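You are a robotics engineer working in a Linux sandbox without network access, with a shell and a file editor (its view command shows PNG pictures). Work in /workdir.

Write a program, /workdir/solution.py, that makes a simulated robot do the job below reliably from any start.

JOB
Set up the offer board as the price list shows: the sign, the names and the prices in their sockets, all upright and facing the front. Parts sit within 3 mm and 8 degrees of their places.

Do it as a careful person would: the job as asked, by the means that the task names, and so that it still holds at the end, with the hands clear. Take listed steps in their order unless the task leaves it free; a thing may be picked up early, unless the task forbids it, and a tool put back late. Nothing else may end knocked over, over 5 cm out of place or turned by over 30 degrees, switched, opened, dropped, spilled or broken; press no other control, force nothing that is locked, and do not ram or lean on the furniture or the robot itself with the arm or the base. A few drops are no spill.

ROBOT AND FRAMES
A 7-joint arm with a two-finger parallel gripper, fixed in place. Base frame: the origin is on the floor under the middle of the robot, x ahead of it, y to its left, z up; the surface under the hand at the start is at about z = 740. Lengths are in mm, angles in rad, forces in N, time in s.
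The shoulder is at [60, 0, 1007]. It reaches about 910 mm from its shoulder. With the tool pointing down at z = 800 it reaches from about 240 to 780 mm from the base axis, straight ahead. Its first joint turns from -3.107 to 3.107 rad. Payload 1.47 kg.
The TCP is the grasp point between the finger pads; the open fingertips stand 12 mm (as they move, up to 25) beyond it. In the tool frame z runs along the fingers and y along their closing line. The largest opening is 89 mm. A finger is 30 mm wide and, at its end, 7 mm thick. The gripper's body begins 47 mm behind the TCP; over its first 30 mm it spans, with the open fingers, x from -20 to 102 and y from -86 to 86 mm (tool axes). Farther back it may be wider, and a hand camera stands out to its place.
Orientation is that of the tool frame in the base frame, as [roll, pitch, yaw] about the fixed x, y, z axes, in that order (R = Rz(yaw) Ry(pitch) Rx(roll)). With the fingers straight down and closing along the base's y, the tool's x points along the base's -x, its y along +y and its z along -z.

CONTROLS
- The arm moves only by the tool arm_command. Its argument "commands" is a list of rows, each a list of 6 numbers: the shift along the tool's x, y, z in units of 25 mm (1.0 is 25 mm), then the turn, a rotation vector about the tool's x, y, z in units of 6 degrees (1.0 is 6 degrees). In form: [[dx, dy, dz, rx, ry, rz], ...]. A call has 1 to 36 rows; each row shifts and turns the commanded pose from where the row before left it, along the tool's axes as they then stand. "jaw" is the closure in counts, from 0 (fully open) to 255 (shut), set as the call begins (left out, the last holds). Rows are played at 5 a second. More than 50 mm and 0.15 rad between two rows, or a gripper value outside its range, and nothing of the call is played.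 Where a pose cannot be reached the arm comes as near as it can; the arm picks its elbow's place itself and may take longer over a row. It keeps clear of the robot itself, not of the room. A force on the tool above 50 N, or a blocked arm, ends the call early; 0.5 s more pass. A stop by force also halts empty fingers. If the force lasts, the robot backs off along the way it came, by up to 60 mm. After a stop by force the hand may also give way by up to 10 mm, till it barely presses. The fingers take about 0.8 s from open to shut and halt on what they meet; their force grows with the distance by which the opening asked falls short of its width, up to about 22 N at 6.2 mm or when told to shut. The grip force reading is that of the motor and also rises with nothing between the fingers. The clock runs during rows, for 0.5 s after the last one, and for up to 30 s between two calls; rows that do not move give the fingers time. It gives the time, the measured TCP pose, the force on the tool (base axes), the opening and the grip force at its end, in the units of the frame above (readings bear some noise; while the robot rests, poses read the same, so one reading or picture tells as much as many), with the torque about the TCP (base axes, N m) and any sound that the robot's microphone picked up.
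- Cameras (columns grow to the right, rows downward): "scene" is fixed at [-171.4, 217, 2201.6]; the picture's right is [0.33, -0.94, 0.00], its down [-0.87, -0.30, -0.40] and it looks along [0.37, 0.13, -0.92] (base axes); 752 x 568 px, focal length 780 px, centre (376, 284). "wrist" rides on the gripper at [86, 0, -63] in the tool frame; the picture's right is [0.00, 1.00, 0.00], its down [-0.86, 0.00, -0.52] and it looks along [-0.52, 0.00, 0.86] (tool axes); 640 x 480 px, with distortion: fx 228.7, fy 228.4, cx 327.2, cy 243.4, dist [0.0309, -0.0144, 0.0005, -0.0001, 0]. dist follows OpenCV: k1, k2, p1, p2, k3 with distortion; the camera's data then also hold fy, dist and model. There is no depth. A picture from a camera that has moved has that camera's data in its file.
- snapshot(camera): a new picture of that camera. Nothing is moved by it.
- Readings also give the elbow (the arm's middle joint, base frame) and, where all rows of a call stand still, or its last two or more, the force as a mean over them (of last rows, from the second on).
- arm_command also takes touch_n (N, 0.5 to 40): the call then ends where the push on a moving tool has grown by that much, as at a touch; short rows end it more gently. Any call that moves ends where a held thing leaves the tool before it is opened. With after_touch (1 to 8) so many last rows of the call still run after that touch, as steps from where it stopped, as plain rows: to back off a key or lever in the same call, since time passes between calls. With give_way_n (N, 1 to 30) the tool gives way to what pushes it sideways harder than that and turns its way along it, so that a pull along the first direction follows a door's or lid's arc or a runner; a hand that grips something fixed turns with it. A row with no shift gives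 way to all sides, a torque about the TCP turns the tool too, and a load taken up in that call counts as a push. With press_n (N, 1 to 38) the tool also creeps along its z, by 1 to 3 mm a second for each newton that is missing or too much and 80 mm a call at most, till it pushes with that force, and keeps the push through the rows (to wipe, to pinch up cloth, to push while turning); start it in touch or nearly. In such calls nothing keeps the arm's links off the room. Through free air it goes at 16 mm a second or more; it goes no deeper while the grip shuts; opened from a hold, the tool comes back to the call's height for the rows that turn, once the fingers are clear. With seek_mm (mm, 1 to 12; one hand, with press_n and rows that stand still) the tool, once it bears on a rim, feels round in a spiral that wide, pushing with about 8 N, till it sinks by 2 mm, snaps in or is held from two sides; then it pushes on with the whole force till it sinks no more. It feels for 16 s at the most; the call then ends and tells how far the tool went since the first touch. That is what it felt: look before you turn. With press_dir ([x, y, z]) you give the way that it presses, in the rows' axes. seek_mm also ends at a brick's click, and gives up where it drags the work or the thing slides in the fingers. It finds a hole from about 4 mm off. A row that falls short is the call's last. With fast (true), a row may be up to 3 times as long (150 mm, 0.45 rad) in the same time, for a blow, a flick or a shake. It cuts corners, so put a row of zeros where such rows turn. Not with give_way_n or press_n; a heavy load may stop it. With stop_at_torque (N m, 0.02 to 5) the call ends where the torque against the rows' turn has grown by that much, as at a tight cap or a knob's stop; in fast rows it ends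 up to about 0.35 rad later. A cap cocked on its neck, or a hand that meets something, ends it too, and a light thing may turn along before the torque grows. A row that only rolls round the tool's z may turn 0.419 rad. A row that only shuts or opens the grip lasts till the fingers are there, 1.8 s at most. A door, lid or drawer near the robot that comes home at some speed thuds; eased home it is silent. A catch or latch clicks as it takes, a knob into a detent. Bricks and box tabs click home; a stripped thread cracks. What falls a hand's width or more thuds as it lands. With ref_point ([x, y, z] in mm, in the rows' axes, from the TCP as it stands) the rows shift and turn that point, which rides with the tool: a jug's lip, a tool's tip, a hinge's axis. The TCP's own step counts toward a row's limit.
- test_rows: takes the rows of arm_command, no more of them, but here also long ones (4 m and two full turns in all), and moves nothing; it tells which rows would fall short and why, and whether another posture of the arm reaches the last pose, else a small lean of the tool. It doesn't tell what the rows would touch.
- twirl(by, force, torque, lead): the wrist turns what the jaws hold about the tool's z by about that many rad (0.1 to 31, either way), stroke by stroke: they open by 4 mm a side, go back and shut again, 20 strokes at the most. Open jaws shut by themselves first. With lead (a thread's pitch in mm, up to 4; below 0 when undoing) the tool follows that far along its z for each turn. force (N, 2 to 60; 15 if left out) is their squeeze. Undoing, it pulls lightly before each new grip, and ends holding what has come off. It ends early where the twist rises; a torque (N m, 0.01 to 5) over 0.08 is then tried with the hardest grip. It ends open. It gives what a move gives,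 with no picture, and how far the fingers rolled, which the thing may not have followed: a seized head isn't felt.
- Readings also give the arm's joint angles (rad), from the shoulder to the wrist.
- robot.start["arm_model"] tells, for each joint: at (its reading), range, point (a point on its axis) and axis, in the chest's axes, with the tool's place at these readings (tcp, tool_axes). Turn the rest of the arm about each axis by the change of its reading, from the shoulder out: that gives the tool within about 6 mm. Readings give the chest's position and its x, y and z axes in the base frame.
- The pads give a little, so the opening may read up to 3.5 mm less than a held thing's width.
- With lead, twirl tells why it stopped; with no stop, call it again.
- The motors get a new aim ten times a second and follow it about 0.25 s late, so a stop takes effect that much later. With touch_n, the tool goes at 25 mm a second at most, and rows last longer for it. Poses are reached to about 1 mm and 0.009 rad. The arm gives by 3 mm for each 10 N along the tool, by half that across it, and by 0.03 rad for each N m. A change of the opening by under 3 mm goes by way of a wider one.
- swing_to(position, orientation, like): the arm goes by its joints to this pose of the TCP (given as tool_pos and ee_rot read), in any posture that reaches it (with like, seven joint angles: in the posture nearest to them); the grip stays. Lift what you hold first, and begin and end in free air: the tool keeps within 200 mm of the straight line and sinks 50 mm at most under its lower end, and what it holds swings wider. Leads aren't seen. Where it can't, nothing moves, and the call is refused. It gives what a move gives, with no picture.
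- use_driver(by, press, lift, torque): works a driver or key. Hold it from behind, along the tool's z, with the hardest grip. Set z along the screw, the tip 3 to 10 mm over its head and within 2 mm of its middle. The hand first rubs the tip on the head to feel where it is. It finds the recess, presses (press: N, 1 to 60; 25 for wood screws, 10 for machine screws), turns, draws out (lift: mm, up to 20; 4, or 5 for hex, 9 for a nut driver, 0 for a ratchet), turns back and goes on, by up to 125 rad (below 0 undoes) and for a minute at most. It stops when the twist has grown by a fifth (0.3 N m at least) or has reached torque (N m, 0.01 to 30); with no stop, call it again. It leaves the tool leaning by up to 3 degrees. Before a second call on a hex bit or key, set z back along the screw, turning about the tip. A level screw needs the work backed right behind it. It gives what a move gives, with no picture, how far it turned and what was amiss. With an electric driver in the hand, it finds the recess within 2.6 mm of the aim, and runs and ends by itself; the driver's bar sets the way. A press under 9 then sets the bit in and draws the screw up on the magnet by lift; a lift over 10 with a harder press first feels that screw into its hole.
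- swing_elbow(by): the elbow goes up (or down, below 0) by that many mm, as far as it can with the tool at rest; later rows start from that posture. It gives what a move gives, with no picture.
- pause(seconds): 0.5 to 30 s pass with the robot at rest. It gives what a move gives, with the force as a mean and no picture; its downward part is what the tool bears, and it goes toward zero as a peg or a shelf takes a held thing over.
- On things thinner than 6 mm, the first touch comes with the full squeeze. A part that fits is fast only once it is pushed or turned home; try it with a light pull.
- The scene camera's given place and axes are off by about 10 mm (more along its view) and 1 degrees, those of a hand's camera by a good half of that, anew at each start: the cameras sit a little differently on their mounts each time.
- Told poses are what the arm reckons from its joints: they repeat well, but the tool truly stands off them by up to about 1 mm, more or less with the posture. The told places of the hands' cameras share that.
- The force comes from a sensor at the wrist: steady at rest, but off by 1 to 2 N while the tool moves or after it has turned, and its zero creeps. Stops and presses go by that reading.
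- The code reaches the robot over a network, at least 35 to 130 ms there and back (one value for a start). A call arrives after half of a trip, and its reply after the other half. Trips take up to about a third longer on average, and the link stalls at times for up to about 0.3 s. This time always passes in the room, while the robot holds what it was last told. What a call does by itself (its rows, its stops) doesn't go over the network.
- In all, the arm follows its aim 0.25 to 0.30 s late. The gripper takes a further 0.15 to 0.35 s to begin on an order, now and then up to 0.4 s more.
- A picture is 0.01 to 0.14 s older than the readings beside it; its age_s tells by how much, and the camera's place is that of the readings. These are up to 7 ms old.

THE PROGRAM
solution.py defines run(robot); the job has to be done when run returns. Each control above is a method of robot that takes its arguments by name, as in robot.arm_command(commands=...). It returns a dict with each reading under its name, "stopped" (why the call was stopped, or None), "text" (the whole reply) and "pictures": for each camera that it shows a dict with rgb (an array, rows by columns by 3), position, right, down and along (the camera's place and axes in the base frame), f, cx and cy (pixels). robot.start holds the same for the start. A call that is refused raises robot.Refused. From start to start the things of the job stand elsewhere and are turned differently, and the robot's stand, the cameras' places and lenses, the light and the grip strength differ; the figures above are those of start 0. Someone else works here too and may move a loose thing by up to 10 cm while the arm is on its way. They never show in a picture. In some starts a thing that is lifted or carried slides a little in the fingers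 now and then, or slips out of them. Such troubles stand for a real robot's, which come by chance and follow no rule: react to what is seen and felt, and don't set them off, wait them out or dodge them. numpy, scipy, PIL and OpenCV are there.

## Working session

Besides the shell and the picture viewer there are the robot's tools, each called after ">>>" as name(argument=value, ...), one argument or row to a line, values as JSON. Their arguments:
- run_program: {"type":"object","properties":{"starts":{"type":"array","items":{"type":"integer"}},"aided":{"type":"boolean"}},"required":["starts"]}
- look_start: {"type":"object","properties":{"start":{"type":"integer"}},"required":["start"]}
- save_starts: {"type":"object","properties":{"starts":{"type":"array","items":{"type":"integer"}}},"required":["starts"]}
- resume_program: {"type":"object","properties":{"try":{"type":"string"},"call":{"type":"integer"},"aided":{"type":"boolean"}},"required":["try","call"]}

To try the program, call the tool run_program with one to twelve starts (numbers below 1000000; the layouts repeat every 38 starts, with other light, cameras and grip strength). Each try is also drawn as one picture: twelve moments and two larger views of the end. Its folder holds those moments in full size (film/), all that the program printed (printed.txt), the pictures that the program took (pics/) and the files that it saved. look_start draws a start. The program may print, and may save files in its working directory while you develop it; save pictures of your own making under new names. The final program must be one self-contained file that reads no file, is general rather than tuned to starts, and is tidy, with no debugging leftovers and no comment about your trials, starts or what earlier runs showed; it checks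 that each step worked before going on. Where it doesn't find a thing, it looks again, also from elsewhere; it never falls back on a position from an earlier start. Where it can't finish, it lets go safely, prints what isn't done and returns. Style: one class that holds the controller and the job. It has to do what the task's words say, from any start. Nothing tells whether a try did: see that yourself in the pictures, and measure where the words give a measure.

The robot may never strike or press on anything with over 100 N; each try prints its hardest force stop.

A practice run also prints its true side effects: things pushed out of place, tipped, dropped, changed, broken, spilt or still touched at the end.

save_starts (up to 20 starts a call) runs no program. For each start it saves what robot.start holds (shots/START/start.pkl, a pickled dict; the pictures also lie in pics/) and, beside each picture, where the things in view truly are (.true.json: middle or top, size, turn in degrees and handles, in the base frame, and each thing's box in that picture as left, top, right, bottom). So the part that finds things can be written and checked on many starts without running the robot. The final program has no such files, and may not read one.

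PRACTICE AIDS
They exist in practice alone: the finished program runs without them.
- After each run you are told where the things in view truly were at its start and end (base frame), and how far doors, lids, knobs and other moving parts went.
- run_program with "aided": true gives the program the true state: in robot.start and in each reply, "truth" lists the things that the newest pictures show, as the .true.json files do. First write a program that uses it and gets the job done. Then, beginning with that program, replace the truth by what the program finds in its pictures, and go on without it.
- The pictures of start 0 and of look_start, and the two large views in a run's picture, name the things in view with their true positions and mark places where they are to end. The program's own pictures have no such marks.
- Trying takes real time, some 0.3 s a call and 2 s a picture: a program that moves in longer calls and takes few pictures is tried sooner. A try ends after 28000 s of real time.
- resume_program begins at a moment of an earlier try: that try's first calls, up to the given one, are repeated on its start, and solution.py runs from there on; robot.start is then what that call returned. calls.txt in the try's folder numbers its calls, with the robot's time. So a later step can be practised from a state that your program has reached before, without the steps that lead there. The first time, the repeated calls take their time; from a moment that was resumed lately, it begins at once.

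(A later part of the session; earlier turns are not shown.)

```bash
cd /workdir && sed -n 780,1140p src/40_job.py
```

```text
                if onward is not None and not np.isfinite(between + onward).any():
                    continue
                takes = list(itertools.islice(self.takes(part, part.pose, here + between, skew), 2))
                for stop in self.stops(part, axes, part.pose[:3, 3]) if takes else ():
                    move = self.first_move(part, takes, stop)
                    if move and onward is not None:
                        again = itertools.islice(self.takes(part, stop, grips.costs + between + onward), 2)
                        move = (self.first_move(part, again, self.socket_pose(socket)) if onward is there else next(again, None)) and move
                    if move:
                        return move
        return None

    def slides(self, part):
        """Shifts by which a part can slide without meeting anything or falling, the shortest first."""
        half, obstacles, shifts = HALF[part.kind], self.obstacles(part), []
        lengths, depth = np.arange(0, 121, 3.0), abs(part.pose[2, :3]) @ half + 5
        for way in self.board[:3, :3] @ turn(Z, np.arange(0, 360, 45)) @ X:
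            path = shifted(part.pose, lengths[:, None] * way)
            gaps = box_gaps(path[:, None], half[None], *map(np.array, zip(*obstacles)))[:, 0]
            free = (gaps > np.minimum(gaps[0], 0) - 2).all(1)
            ahead = path[:, :3, 3] + 10 * way
            free[1:] &= screened(ahead, ahead - depth * Z, obstacles)[1:]
            longest = lengths[np.logical_and.accumulate(free)].max()
            shifts += [length * way for length in {min(longest, 24), longest} if length >= 9]
        return sorted(shifts, key=np.linalg.norm)

    def stroke(self, part, slide):
        """The first and the last pose of the shut fingers as they push a part through a slide, or None."""
        way, own, obstacles, hand = unit(slide), [(part.pose, HALF[part.kind])], self.obstacles(part), hand_boxes(0)
        choices = grid(range(0, 360, 90), (0, 20, -20, 40), (0, -5, 5, -10, 10), (-4, 2, 8, 13))
        choices = choices[np.argsort(abs(choices[:, 1:] + (0, 0, 4)) @ (0.2, 1, 0.5))]
        axes = np.array([tool_axes(heading(way) + yaw, tilt) for yaw, tilt, _, _ in choices])
        tools = pose(part.pose[:3, 3] + choices[:, 2:] @ [np.cross(Z, way), Z] - fingertip(0) * axes[:, :, 2], axes)
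        good = clearance(tools, hand[:6], own) < -4
        while (touching := clearance(tools, hand, own) < 4).any():
            tools[touching, :3, 3] -= 2 * way
        ends = shifted(tools, slide + 5 * way)
        for share, rise in itertools.product(np.linspace(0, 1, 6), (0, 30, 70)):
            if good.any():
                poses = shifted(tools[good] + share * (ends - tools)[good], rise * Z)
                good[good] = clearance(poses, hand, obstacles if share else obstacles + own) > 1.5
        for poses in (tools, ends, shifted(tools, 70 * Z)):
            if good.any():
                good[good] = self.reachable(poses[good], obstacles)[0] & (self.missed(poses[good]) == 0)
        return (tools[good][0], ends[good][0]) if good.any() else None

    # ------------------------------------------------------------ handling a part

    def approach(self, part, socket, move):
        """Brings the open hand near a part and gives the move as planned anew from a look there, or None."""
        for _ in range(3):
            station, label = backed(move.tool, 70), part.label
            wide = clearance(station[None], hand_boxes(70), self.obstacles())[0] > 6
            self.set_opening(max(move.opening, 70) if wide else move.opening)
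            if sum(apart(self.tool, station)) > 25:
                self.travel(station)
            else:
                self.move(station, station)
            self.look()
            move = self.plan(part, socket) if part.label == label and any(part is other for other in self.parts) else None
            if move is None or sum(apart(self.tool, backed(move.tool, 70))) < 25:
                break
        return move

    def pick(self, part, move):
        station = backed(move.tool, 70)
        if sum(apart(self.tool, station)) > 25:
            self.travel(station)
        self.set_opening(move.opening)
        self.move(backed(move.tool, 55))
        self.misses.append(move.tool)
        if self.move(move.tool, stride=5, touch_n=6) and apart(self.tool, move.tool)[0] > 2.5:
            self.move(station, stride=15)
            raise RuntimeError("the fingers met something on the way to the part")
        self.set_opening(0)
        self.forget(part)
        self.log("picked", self.reading["grip_width"], move.width)  # DEV
        if abs(self.reading["grip_width"] - move.width + 1.5) > 3.5:
            self.strays.append((part.kind, part.pose[:3, 3]))
            self.set_opening(move.opening)
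            self.move(station, stride=15)
            raise RuntimeError("the part is not between the pads")
        self.misses.clear()
        part.in_hand, part.width, self.held = np.linalg.inv(move.grip), move.width, part
        part.propped, part.socket, part.looks = False, None, 0
        self.move(shifted(self.tool, 25 * Z), stride=12)

    def check_hold(self, view):
        """Measures how the part lies in the fingers: it may have slid down or turned between the pads."""
        part, image = self.held, shade(view, PLAIN_CHANNELS[self.held.kind])
        closing, pads = abs(part.in_hand[1, :3]), pose(15 * Z)
        fingers = [(frame, half - 0.8) for frame, half in hand_boxes(part.width + 1, view.tool)[:10]]
        bare = Record(**{**vars(view), "valid": view.framed})
        spread = np.r_[1 - 0.85 * closing, 0.002 + HALF[part.kind].max() / 2500 * closing]
        best = 0.5
        for slide, angle in itertools.product((0, 3, 6, 10, 15), (0, -8, 8, -18, 18)):
            turned = pads @ pose(axes=turn(Y, angle)) @ np.linalg.inv(pads) @ part.in_hand
            start = view.tool @ shifted(turned, -slide * view.tool[2, :3] * (1, 0, 1))
            frame, support, count = fit_pose(start, [bare], [image], lambda _, frame: held_edges(bare, frame, part.kind, fingers),
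                                             spread, (4, 3, 2, 1.5))
            merit = support - 0.003 * slide - 0.2 * (angle != 0) / (1 + (part.kind != "digit"))
            if merit > best and count > 12:
                best, in_hand = merit, np.linalg.inv(view.tool) @ frame
        if best > 0.5:
            self.log("  hold", round(best, 2), (in_hand - part.in_hand)[:3, 3], round(apart(in_hand, part.in_hand)[1], 1))  # DEV
            part.in_hand = in_hand
        else:  # DEV
            self.log("  hold UNSEEN")  # DEV

    def holding(self, frame, rise=0.0):
        """The tool's pose that holds the part so far above a pose."""
        return shifted(frame, rise * Z) @ np.linalg.inv(self.held.in_hand)

    def height_over(self, target):
        return (self.tool @ self.held.in_hand - target)[2, 3]

    def line_up(self, socket):
        """Holds the part above its socket. Gives its pose when seated, as the last picture shows the board."""
        for _ in range(4):
            self.travel(self.holding(self.socket_pose(socket), 70), descend=False)
            view = self.look()
            self.check_hold(view)
            if view.board is None:
                view = self.overview()
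                self.travel(self.holding(self.socket_pose(socket), 70), descend=False)
            seat = self.socket_pose(socket, view.board)
            if not self.fits(self.holding(seat)[None], np.array([self.held.width + 4]), self.obstacles(), 0)[0]:
                raise RuntimeError("the part cannot be set in as it is held")
            self.log("  line up", step_between(self.tool, self.holding(seat)) * [1, 1, 1, 57, 57, 57])  # DEV
            if np.linalg.norm((self.holding(seat) - self.tool)[:2, 3]) < 40:
                return seat
        raise RuntimeError("the part could not be lined up with its socket")

    def lower(self, target, rim):
        """Lowers the held part onto a target, the last of the way by touch."""
        above = self.holding(target, max(self.height_over(target), rim + 22))
        self.move(above, self.holding(target, rim + 22), stride=20)
        if not self.move(self.holding(target, rim + 5), stride=5, touch_n=5):
            self.move(self.holding(target, -5), stride=2.5, touch_n=7)
        self.log("  lowered", round(self.height_over(target), 1), step_between(self.holding(target), self.tool)[:2])  # DEV

    def probe(self, socket, seat):
        """Where the part bears on the rim, looks again and feels for the opening round about. Tells whether it went in."""
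        depth, view = SOCKETS[socket][4], self.look(kinds=())
        self.check_hold(view)
        if apart(seat, self.socket_pose(socket))[0] > 5:
            return False
        seat, tried = self.socket_pose(socket, view.board), [self.tool]
        for x, y in PROBES:
            aim = seat @ pose((x, y, 0))
            if not SEATED < self.height_over(seat) < depth + 5:
                break
            if all(np.linalg.norm((self.holding(aim) - tool)[:2, 3]) > 0.8 for tool in tried):
                self.move(shifted(self.tool, 3 * Z), self.holding(aim, depth + 3), self.holding(aim, depth + 3))
                self.move(self.holding(aim, -5), stride=2.5, touch_n=7)
                self.log("  probed", x, y, round(self.height_over(seat), 1))  # DEV
        return self.height_over(seat) <= SEATED

    def release(self):
        part, self.held = self.held, None
        part.pose, part.distance = levelled(self.tool @ part.in_hand), 300
        self.parts.append(part)
        self.set_opening(part.width + 8)
        self.move(backed(self.tool, 30), backed(self.tool, 70), stride=15)
        return part

    def insert(self, socket):
        """Sets the held part into its socket, lets go and looks whether it sits there."""
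        for _ in range(2):
            seat = self.line_up(socket)
            self.lower(seat, SOCKETS[socket][4])
            if self.height_over(seat) < 2 or self.probe(socket, seat):
                part = self.release()
                self.seat(part, socket)
                if (self.shows(self.look(), part) or 0) < 0.87:
                    self.doubt(part)
                return
            self.move(shifted(self.tool, 15 * Z), stride=12)
        self.strays += [(kind, seat[:3, 3]) for kind in ("name", "digit")]
        raise RuntimeError("the part does not go into its socket")

    def seat(self, part, socket):
        part.socket, part.pose, part.propped = socket, self.socket_pose(socket), False

    def in_place(self, frame, socket):
        corners = CORNERS * HALF[SOCKETS[socket][0]]
        return abs(apply(frame, corners) - apply(self.socket_pose(socket), corners)).max() < SEATED

    def doubt(self, part):
        """Finds out afresh how a part lies that was thought to be seated."""
        self.forget(part)
        self.set_opening(max(self.opening, 40))
        found = self.pinpoint(part.kind, part.pose[:3, 3])
        if found is None:
            self.strays.append((part.kind, part.pose[:3, 3]))
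        elif found.label is None and any(self.in_place(found.pose @ flip, part.socket) for flip in FLIPS):
            self.forget(found)
            self.parts.append(part)

    def stand_down(self, target):
        """Stands the held part on the table or in a tray."""
        self.travel(self.holding(target, 25), descend=False)
        self.check_hold(self.look())
        self.lower(target, 0)
        self.release()

    def put_down(self):
        """Stands the held part on a free place, whichever way up the grip allows."""
        part = self.held
        for axes in RESTS:
            for stop in self.stops(part, axes, self.tool[:3, 3]):
                if self.fits(self.holding(stop)[None], np.array([part.width + 8]), self.obstacles())[0]:
                    return self.stand_down(stop)
        raise RuntimeError("there is no place to put the part down")

    def carry(self, part, socket):
        """Makes the next move with a part. Tells whether there is one."""
        move = self.plan(part, socket)
        if move is None:
            return False
        move = self.approach(part, socket, move)
        if move is not None:
            self.log("move", self.show(move.tool), "open", round(move.opening), "to", move.socket,  # DEV
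                     self.show(move.target) if move.socket is None else "", "grip", move.grip[:3, 3])  # DEV
            self.pick(part, move)
            if move.socket is None:
                self.stand_down(move.target)
            else:
                self.insert(socket)
        return True

    def push(self, part, slide):
        """Slides a part with the shut fingers, as far as it goes easily. Tells whether they can get at it."""
        stroke = self.stroke(part, slide)
        if stroke is None:
            return False
        first, last = stroke
        self.log("PUSH", slide @ self.board[:3, :3], self.show(first))  # DEV
        self.set_opening(0)
        self.travel(shifted(first, 70 * Z))
        self.misses.append(first)
        if not self.move(first, stride=5, touch_n=5):
            self.move(last, stride=4, touch_n=4)
        self.log("  pushed to", apart(self.tool, last)[0])  # DEV
        self.forget(part)
        self.strays.append((part.kind, part.pose[:3, 3] + (self.tool - first)[:3, 3] * (1, 1, 0)))
        back = shifted(self.tool, -3 * unit(slide))
        self.move(back, shifted(back, 70 * Z), stride=15)
        return True

    def loosen(self, part):
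        """Makes room round a part that the fingers cannot take: slides it along or takes a neighbour away."""
        slides, costs = self.slides(part), all_grips(part.kind).costs + self.resting_costs(part.kind, part.pose)
        self.log("LOOSEN", len(slides))  # DEV
        for slide in slides:
            if next(self.takes(part, shifted(part.pose, slide), costs), None) and self.push(part, slide):
                return
        others = [other for other in self.parts if other is not part and other.label in self.wanted]
        gaps = [clearance(other.pose[None], [(np.eye(4), HALF[other.kind])], [(part.pose, HALF[part.kind])])[0] for other in others]
        if any(self.carry(others[index], None) for index in np.argsort(gaps) if gaps[index] < 25):
            return
        part.stuck = not any(self.push(part, slide) for slide in reversed(slides))

    def serve(self, socket):
        """Makes one move towards filling a socket."""
        part = self.find(SOCKETS[socket][0], self.wanted[socket])
        self.log("serve", socket, part.label, self.show(part.pose))  # DEV
        homes = [home for home in (socket, *range(len(SOCKETS))) if self.wanted[home] == part.label and not self.seated(home)]
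        for home in homes:
            if self.in_place(part.pose, home):
                return self.seat(part, home)
        others = self.part_boxes(part) + peg_boxes(self.board)
        homes = [home for home in homes if clearance(self.socket_pose(home)[None], [(np.eye(4), HALF[part.kind])], others)[0] > 0]
        if not self.carry(part, homes[0] if homes else None):
            self.loosen(part)

    def recover(self):
        """After a mishap: rises, puts down what is still held, and looks at what lies below."""
        below = np.r_[self.tool[:2, 3], self.table_z]
        if self.held is None:
            self.set_opening(max(self.opening, 12))
        self.move(shifted(self.tool, 30 * Z), stride=15)
        if self.held is not None:
            self.put_down()
        elif not self.strays:
            self.look_at(below, Z, 300)

    def fill(self, socket):
        """Works at a socket till it is filled, and tells whether it is."""
        for _ in range(15):
            try:
                if self.held is not None:
                    self.put_down()
                self.serve(socket)
            except LookupError as trouble:
                self.log("NOT FOUND", traceback.format_exc()[-300:])  # DEV
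                print(f"'{self.wanted[socket]}': {trouble}")
                break
            except Exception as mishap:
                print(f"'{self.wanted[socket]}': {mishap}")
                self.log("MISHAP", mishap, self.show(self.tool), "" if type(mishap) is RuntimeError else traceback.format_exc())  # DEV
                with contextlib.suppress(RuntimeError, self.robot.Refused):
                    self.recover()
            if self.seated(socket):
                return True
        return False

    def fill_all(self):
        """Fills the sockets from the lowest step up, also those that had to be emptied again on the way."""
        failed = []
        for _ in range(3 * len(SOCKETS)):
            socket = next((socket for socket in range(len(SOCKETS)) if not self.seated(socket) and socket not in failed), None)
            if socket is not None and not self.fill(socket):
                failed.append(socket)

    def inspect(self):
        """Looks the board over from the front; a part that does not show in its socket is looked at closely."""
        self.set_opening(OPEN)
        self.overview()
        views = []
        for part in [part for part in self.parts if part.socket is not None]:
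            oblique = [view for view in views if unit((view.pose - part.pose)[:3, 3])[2] < 0.94]
            if not any((self.shows(view, part) or 0) > 0.8 for view in oblique):
                views.append(self.look_at(part.pose[:3, 3], self.board[:3, :3] @ (0, -0.6, 1), 230))
                if (self.shows(views[-1], part) or 0) < 0.75:
                    self.doubt(part)

    def let_go(self):
        """Leaves the hand empty and well above the table."""
        with contextlib.suppress(RuntimeError, self.robot.Refused):
            if self.held is not None:
                self.put_down()
        with contextlib.suppress(RuntimeError, self.robot.Refused):
            if self.held is not None:
                self.move(shifted(self.tool, (self.table_z - self.tool[2, 3]) * Z), stride=5, touch_n=5)
                self.release()
            self.move(shifted(self.tool, max(self.table_z + 230 - self.tool[2, 3], 0) * Z), stride=20)

    def run(self):
        sockets = range(len(SOCKETS))
        try:
            self.survey()
            for _ in range(3):
                self.fill_all()
                self.inspect()
                if all(map(self.seated, sockets)):
                    break
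        except Exception as mishap:
            self.log("FATAL", traceback.format_exc())  # DEV
            print(f"The job cannot go on: {mishap}")
        self.let_go()
        missing = [self.wanted[socket] or f"socket {socket + 1}" for socket in sockets if not self.seated(socket)]
        print(f"Not done: {', '.join(missing)}" if missing else "The offer board is set up.")


def run(robot):
    OfferBoardJob(robot).run()
```

```bash
cd /workdir && cat src/20_img.py src/22_board.py
```

```text
# ---------------------------------------------------------------- pictures

def make_view(picture, tool, opening):
    """An undistorted picture with its camera and the hand's pose."""
    lens = np.array([[picture["f"], 0, picture["cx"]], [0, picture.get("fy", picture["f"]), picture["cy"]], [0, 0, 1]])
    size = picture["rgb"].shape[1::-1]
    columns, rows = cv2.initUndistortRectifyMap(lens, np.array(picture["dist"], float), None, lens, size, cv2.CV_32F)
    rgb = cv2.remap(picture["rgb"], columns, rows, cv2.INTER_CUBIC, borderMode=cv2.BORDER_REPLICATE)
    framed = (columns > 2) & (columns < size[0] - 3) & (rows > 2) & (rows < size[1] - 3)
    axes = Rotation.from_matrix(np.array([picture["right"], picture["down"], picture["along"]]).T).as_matrix()
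    told = pose(picture["position"], axes)
    return Record(rgb=rgb, lens=lens, framed=framed, valid=framed, told=told, pose=told, tool=tool, opening=opening)


def tints(rgb):
    """Brightness, redness and blueness, as logarithms."""
    logs = np.log(rgb.astype(np.float32) + 4)
    return np.stack([logs[..., 1], logs[..., 0] - logs[..., 1], logs[..., 2] - logs[..., 1]], -1)


def wood_tint(view, known=None):
    """The tint of the table's wood: of the brighter brown pixels, or of those that are like the known tint."""
    pixels = tints(cv2.blur(view.rgb, (3, 3))[::4, ::4]).reshape(-1, 3)
    light, red, blue = pixels.T
    if known is None:
        brown = pixels[(abs(red - 0.08) < 0.16) & (abs(blue + 0.22) < 0.18) & (red - blue > 0.08) & (light > 3.8)]
        return np.median(brown[brown[:, 0] >= np.median(brown[:, 0])], 0)
    alike = light[(np.hypot(red - known[1], blue - known[2]) < 0.06) & (abs(light - known[0]) < 0.5)]
    return np.r_[np.percentile(alike, 65), known[1:]] if len(alike) > 800 else known


def colours(view, wood):
    """How far each pixel belongs to each of the colours of the job, from 0 to 1."""
    light, red, blue = np.moveaxis(tints(cv2.GaussianBlur(view.rgb, (0, 0), 0.7)) - np.float32(wood), 2, 0)
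    lit = ramp(light + np.maximum(red, 0), -1.1, -0.8)
    grey = ramp(blue - red, 0.08, 0.18) * ramp(red, -0.36, -0.28) * ramp(blue, 0.5, 0.4) * ramp(light, -0.65, -0.45)
    maps = Record(light=light, grey=grey, white=grey * ramp(light, 0.15, 0.4),
                  yellow=ramp(-blue, 0.12, 0.4) * ramp(red, 0.5, 0.3) * lit,
                  red=ramp(red, 0.2, 0.45) * lit,
                  green=ramp(-red, 0.26, 0.36) * ramp(blue, 0.3, 0.18) * lit,
                  blue=ramp(blue, 0.4, 0.55),
                  wood=ramp(np.hypot(red, blue), 0.16, 0.09) * ramp(light, -0.65, -0.45))
    maps.glare = ramp(light + red, 0.35, 0.55) * ramp(blue - red, 0.1, 0.02)
    maps.digit = maps.sign = np.minimum(maps.yellow + maps.red + maps.glare, 1)
    maps.name, maps.bright = 0.4 * grey + 0.6 * maps.white, light + red
    return maps


def project(view, points):
    local = (points - view.pose[:3, 3]) @ view.pose[:3, :3]
    return local[..., :2] / np.maximum(local[..., 2:], 1e-3) * np.diag(view.lens)[:2] + view.lens[:2, 2]


def on_level(view, pixels, z):
    """Where the rays through the pixels meet the height z."""
    rays = np.c_[(np.reshape(pixels, (-1, 2)) - view.lens[:2, 2]) / np.diag(view.lens)[:2], np.ones(np.size(pixels) // 2)]
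    rays = rays @ view.pose[:3, :3].T
    return view.pose[:3, 3] + rays * ((z - view.pose[2, 3]) / np.minimum(rays[:, 2], -1e-3))[:, None]


def sample(image, pixels, method=cv2.INTER_LINEAR):
    """The image's values at a list or a table of pixels; 0 outside it."""
    if not pixels.size:
        return np.zeros(pixels.shape[:-1] + image.shape[2:], np.float32)
    table = np.clip(pixels, -1e4, 1e4).astype(np.float32).reshape(len(pixels), -1, 2)
    values = cv2.remap(np.asarray(image, np.float32), table, None, method)
    return values.reshape(pixels.shape[:-1] + image.shape[2:])


def in_sight(view, points):
    return sample(view.valid, project(view, points)) > 0.99


def cover(view, boxes, margin=0.0):
    """The mask of the pixels that the boxes fill."""
    mask = np.zeros(view.rgb.shape[:2], np.uint8)
    for frame, half in boxes:
        corners = apply(frame, CORNERS * (half + margin))
        depth = (corners - view.pose[:3, 3]) @ view.pose[:3, 2]
        if (depth > 5).all():
            cv2.fillConvexPoly(mask, cv2.convexHull(np.clip(project(view, corners), -2e4, 2e4).round().astype(np.int32)), 1)
    return mask > 0


def sweep(layers, groups, score, middle, reach, spacing, yaws):
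    """Slides and turns groups of points over maps of the table and returns the best (score, x, y, yaw).

    layers(points) gives the maps' values at a table of points. Each group is a list of points in the
    thing's frame; score gets, for each group, the mean of the values under its points.
    """
    pad = int(max(np.hypot(g[:, 0], g[:, 1]).max() for g in groups) / spacing) + 2
    count = 2 * int(reach / spacing) + 1
    steps = (np.arange(count + 2 * pad) - pad - count // 2) * spacing
    plane = np.stack(np.meshgrid(middle[0] + steps, middle[1] + steps, [middle[2]], indexing="ij"), -1)[:, :, 0]
    maps = {z: layers(plane + z * Z) for z in {z for g in groups for z in g[:, 2]}}
    best = (-np.inf, 0, 0, 0)
    for yaw in yaws:
        means = []
        for group in groups:
            cells = np.round(group @ turn(Z, yaw).T[:, :2] / spacing).astype(int) + pad
            total = np.zeros_like(maps[group[0, 2]][:count, :count])
            for (i, j), z in zip(cells, group[:, 2]):
                total += maps[z][i:i + count, j:j + count]
            means.append(total / len(group))
        scores = score(*means)
        i, j = np.unravel_index(scores.argmax(), scores.shape)
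        best = max(best, (scores[i, j], *plane[i + pad, j + pad, :2], yaw))
    return best


def outline(half_x, half_y, z, spacing):
    """Points round a level rectangle."""
    return np.array(
        [(x, side * half_y, z) for side in (-1, 1) for x in np.arange(-half_x + spacing / 2, half_x, spacing)] +
        [(side * half_x, y, z) for side in (-1, 1) for y in np.arange(-half_y + spacing / 2, half_y, spacing)], float)


def match_edges(view, image, edges, reach):
    """Looks across a model's edges for the picture's edges, up to reach pixels away.

    edges holds points, their edge's direction, the way outward and the sign of the change of brightness
    that way (0 for either). Gives for each point the offset in pixels, the contrast, and how the offset
    changes as the point moves.
    """
    pixels = project(view, edges.points)
    along = unit(project(view, edges.points + 0.1 * edges.along) - pixels)
    across = along[:, ::-1] * (-1, 1)
    across *= np.sign(np.sum(across * (project(view, edges.points + 0.1 * edges.outward) - pixels), 1))[:, None]
    offsets = np.arange(-reach - 1, reach + 1.01, 0.25)
    line = pixels[:, None] + offsets[:, None] * across[:, None]
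    profile = sum(sample(image, line + side * along[:, None], cv2.INTER_CUBIC) for side in (-1, 0, 1)) / 3
    change = profile[:, 6:] - profile[:, :-6]
    offsets = offsets[3:-3]
    strength = np.sqrt((change ** 2).mean(2)) * (change.mean(2) * edges.sign[:, None] >= 0)
    peaks = (strength[:, 1:-1] >= strength[:, :-2]) & (strength[:, 1:-1] > strength[:, 2:])
    ranking = strength[:, 1:-1] * peaks * (1 - 0.6 * (offsets[1:-1] / reach) ** 2)
    rows, index = np.arange(len(pixels)), ranking.argmax(1) + 1
    before, peak, after = (strength[rows, index + k] for k in (-1, 0, 1))
    offset = offsets[index] + 0.125 * np.clip((before - after) / (before - 2 * peak + after - 1e-9), -1, 1)
    contrast = peak / (profile[rows, index + 3].mean(1) + 0.03) * (ranking.max(1) > 0)
    slope = np.stack([np.sum((project(view, edges.points + 0.1 * axis) - pixels) * across, 1) for axis in (X, Y, Z)], 1) * 10
    return offset, contrast, slope


def edge_weights(offset, contrast, reach):
    return ramp(contrast, 0.06, 0.25) / (1 + (offset / max(0.5, reach / 2.5)) ** 2)


def edge_support(offset, contrast):
    return ramp(contrast, 0.05, 0.14) * ramp(abs(offset), 1.2, 0.6)


def twist_slopes(slope, points, frame):
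    """From slopes by a point's shift to slopes by a step of the frame that carries the points."""
    return np.c_[slope @ frame[:3, :3], np.cross(points - frame[:3, 3], slope) @ frame[:3, :3]]


def placed_edges(frame, points, along, outward, sign, keep):
    axes = frame[:3, :3].T
    return Record(points=apply(frame, points[keep]), along=along[keep] @ axes, outward=outward[keep] @ axes, sign=sign[keep])


def shade(view, channels=(0, 1, 2)):
    """The picture on a scale on which blurred edges keep their place."""
    return (view.rgb[..., list(channels)].astype(np.float32) / 255) ** 1.5


def fit_pose(start, views, images, edges_of, spread, reaches):
    """Fits a thing's pose to the edges in the views. spread tells how far it may be from start, along and
    about its own axes. Gives the pose, the mean support of its edges and their number."""
    frame, stiffness = start, np.diag((0.5 / np.asarray(spread, float)) ** 2)
    for reach in reaches:
        normal, gradient, supports = stiffness.copy(), stiffness @ step_between(frame, start), []
        for view, image in zip(views, images):
            edges = edges_of(view, frame)
            offset, contrast, slope = match_edges(view, image, edges, reach)
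            rows, weights = twist_slopes(slope, edges.points, frame), edge_weights(offset, contrast, reach)
            normal += rows.T @ (rows * weights[:, None])
            gradient += rows.T @ (offset * weights)
            supports.append(edge_support(offset, contrast))
        frame = nudged(frame, np.linalg.solve(normal, gradient))
    supports = np.concatenate(supports)
    return frame, supports.sum() / max(len(supports), 1), len(supports)


# ---------------------------------------------------------------- how the things look

def board_edge_table():
    """Rows of (point, direction, way outward, role, socket or -1, height of its step)."""
    rows = []
    for index, (kind, x, y, top, depth) in enumerate(SOCKETS):
        half = HALF[kind] + PLAY
        for axis, side in itertools.product((0, 1), (-1, 1)):
            outward, along = side * np.eye(3)[axis], np.eye(3)[1 - axis]
            for place in np.linspace(-1, 1, int(half[1 - axis] / 5) + 2) * (half[1 - axis] - 4):
                for role, z in ((0, top - depth), (1, top - CHAMFER)):
                    rows.append([*((x, y, z) + outward * half[axis] + along * place), *along, *outward, role, index, top])
    for front, back, top in STEPS:
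        for side, y in itertools.product((-1, 1), np.arange(front + 6, back - 4, 6)):
            rows.append([side * BOARD_HALF_WIDTH, y, top, *Y, *(side * X), 2, -1, top])
            rows.append([side * BOARD_HALF_WIDTH, y, 0, *Y, *(side * X), 3, -1, 0])
    for side, (_, _, top), x in [(-1, STEPS[0], x) for x in range(-120, 121, 10)] + [(1, STEPS[3], x) for x in range(-120, 121, 10)]:
        rows.append([x, side * STEPS[3][1], top, *X, *(side * Y), 2, -1, top])
        rows.append([x, side * STEPS[3][1], 0, *X, *(side * Y), 3, -1, 0])
    return np.array(rows)


BOARD_EDGES = board_edge_table()


def board_edges(view, board, hiders):
    """The edges of the pale socket floors, as the socket walls cut them off, and the board's outline."""
    points, along, outward = BOARD_EDGES[:, :3], BOARD_EDGES[:, 3:6], BOARD_EDGES[:, 6:9]
    role, socket, top = BOARD_EDGES[:, 9], BOARD_EDGES[:, 10].astype(int), BOARD_EDGES[:, 11]
    eye = view.pose[:3, 3]
    way = apply(np.linalg.inv(board), eye) - points
    keep = np.where((role == 0) | (role == 2), -1, 1) * np.sum(way * outward, 1) > 2
    middles = np.array([(x, y, rim - depth) for _, x, y, rim, depth in SOCKETS])[socket]
    halves = np.array([HALF[s[0]][:2] + PLAY for s in SOCKETS])[socket]
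    other = points + way * ((np.where(role == 0, top, middles[:, 2]) - points[:, 2]) / way[:, 2])[:, None]
    keep &= (role > 1) | (abs(other - middles)[:, :2] < halves).all(1)
    above = apply(board, points + way * ((top + 4 - points[:, 2]) / way[:, 2])[:, None])
    keep &= (role == 3) | ~screened(above, eye, board_boxes(board), 2)
    world = apply(board, points)
    keep &= in_sight(view, world) & ~screened(world, eye, hiders, 3)
    return placed_edges(board, points, along, outward, np.where(role < 2, -1, 1), keep)


def board_pattern(filled):
    """Points that are pale, dark and just off the board, with the given sockets filled."""
    pale, dark = [], []
    for index, (kind, x, y, top, depth) in enumerate(SOCKETS):
        z = top - depth + 2 * HALF[kind][2] if index in filled else top - 4
        pale += [(x + dx, y, z) for dx in np.linspace(-1, 1, int(HALF[kind][0] / 9) + 1) * (HALF[kind][0] - 9)]
    for front, _, top in STEPS[:3]:
        dark += [(x, front + 20, top) for x in (-125, -22, -8, 30, 46, 84, 124)]
        dark += [(x, front + dy, top) for x in range(-120, 121, 40) for dy in (3, 38)]
    dark += [(x, 87, STEPS[3][2]) for x in (-120, -105, -90, 90, 105, 120)]
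    off = [(side * (BOARD_HALF_WIDTH + 8), (front + back) / 2, top) for front, back, top in STEPS for side in (-1, 1)]
    off += [(x, side * 109, STEPS[3 if side > 0 else 0][2]) for x in range(-120, 121, 40) for side in (-1, 1)]
    return [np.array(group, float) for group in (pale, dark, off)]


def board_score(pale, dark, off):
    """Each holds the share in sight and the sums of brightness and of its square."""
    means = [g[..., 1] / (g[..., 0] + 1e-3) for g in (pale, dark, off)]
    spread = sum(g[..., 2] / (g[..., 0] + 1e-3) - m ** 2 for g, m in zip((pale, dark), means))
    contrast = np.minimum(means[0] - means[1], 0.8) + 0.5 * np.minimum(means[2] - means[1], 0.6)
    return contrast / np.sqrt(abs(spread) + 0.05) * ramp(np.minimum(pale[..., 0], dark[..., 0]), 0.3, 0.9)
```

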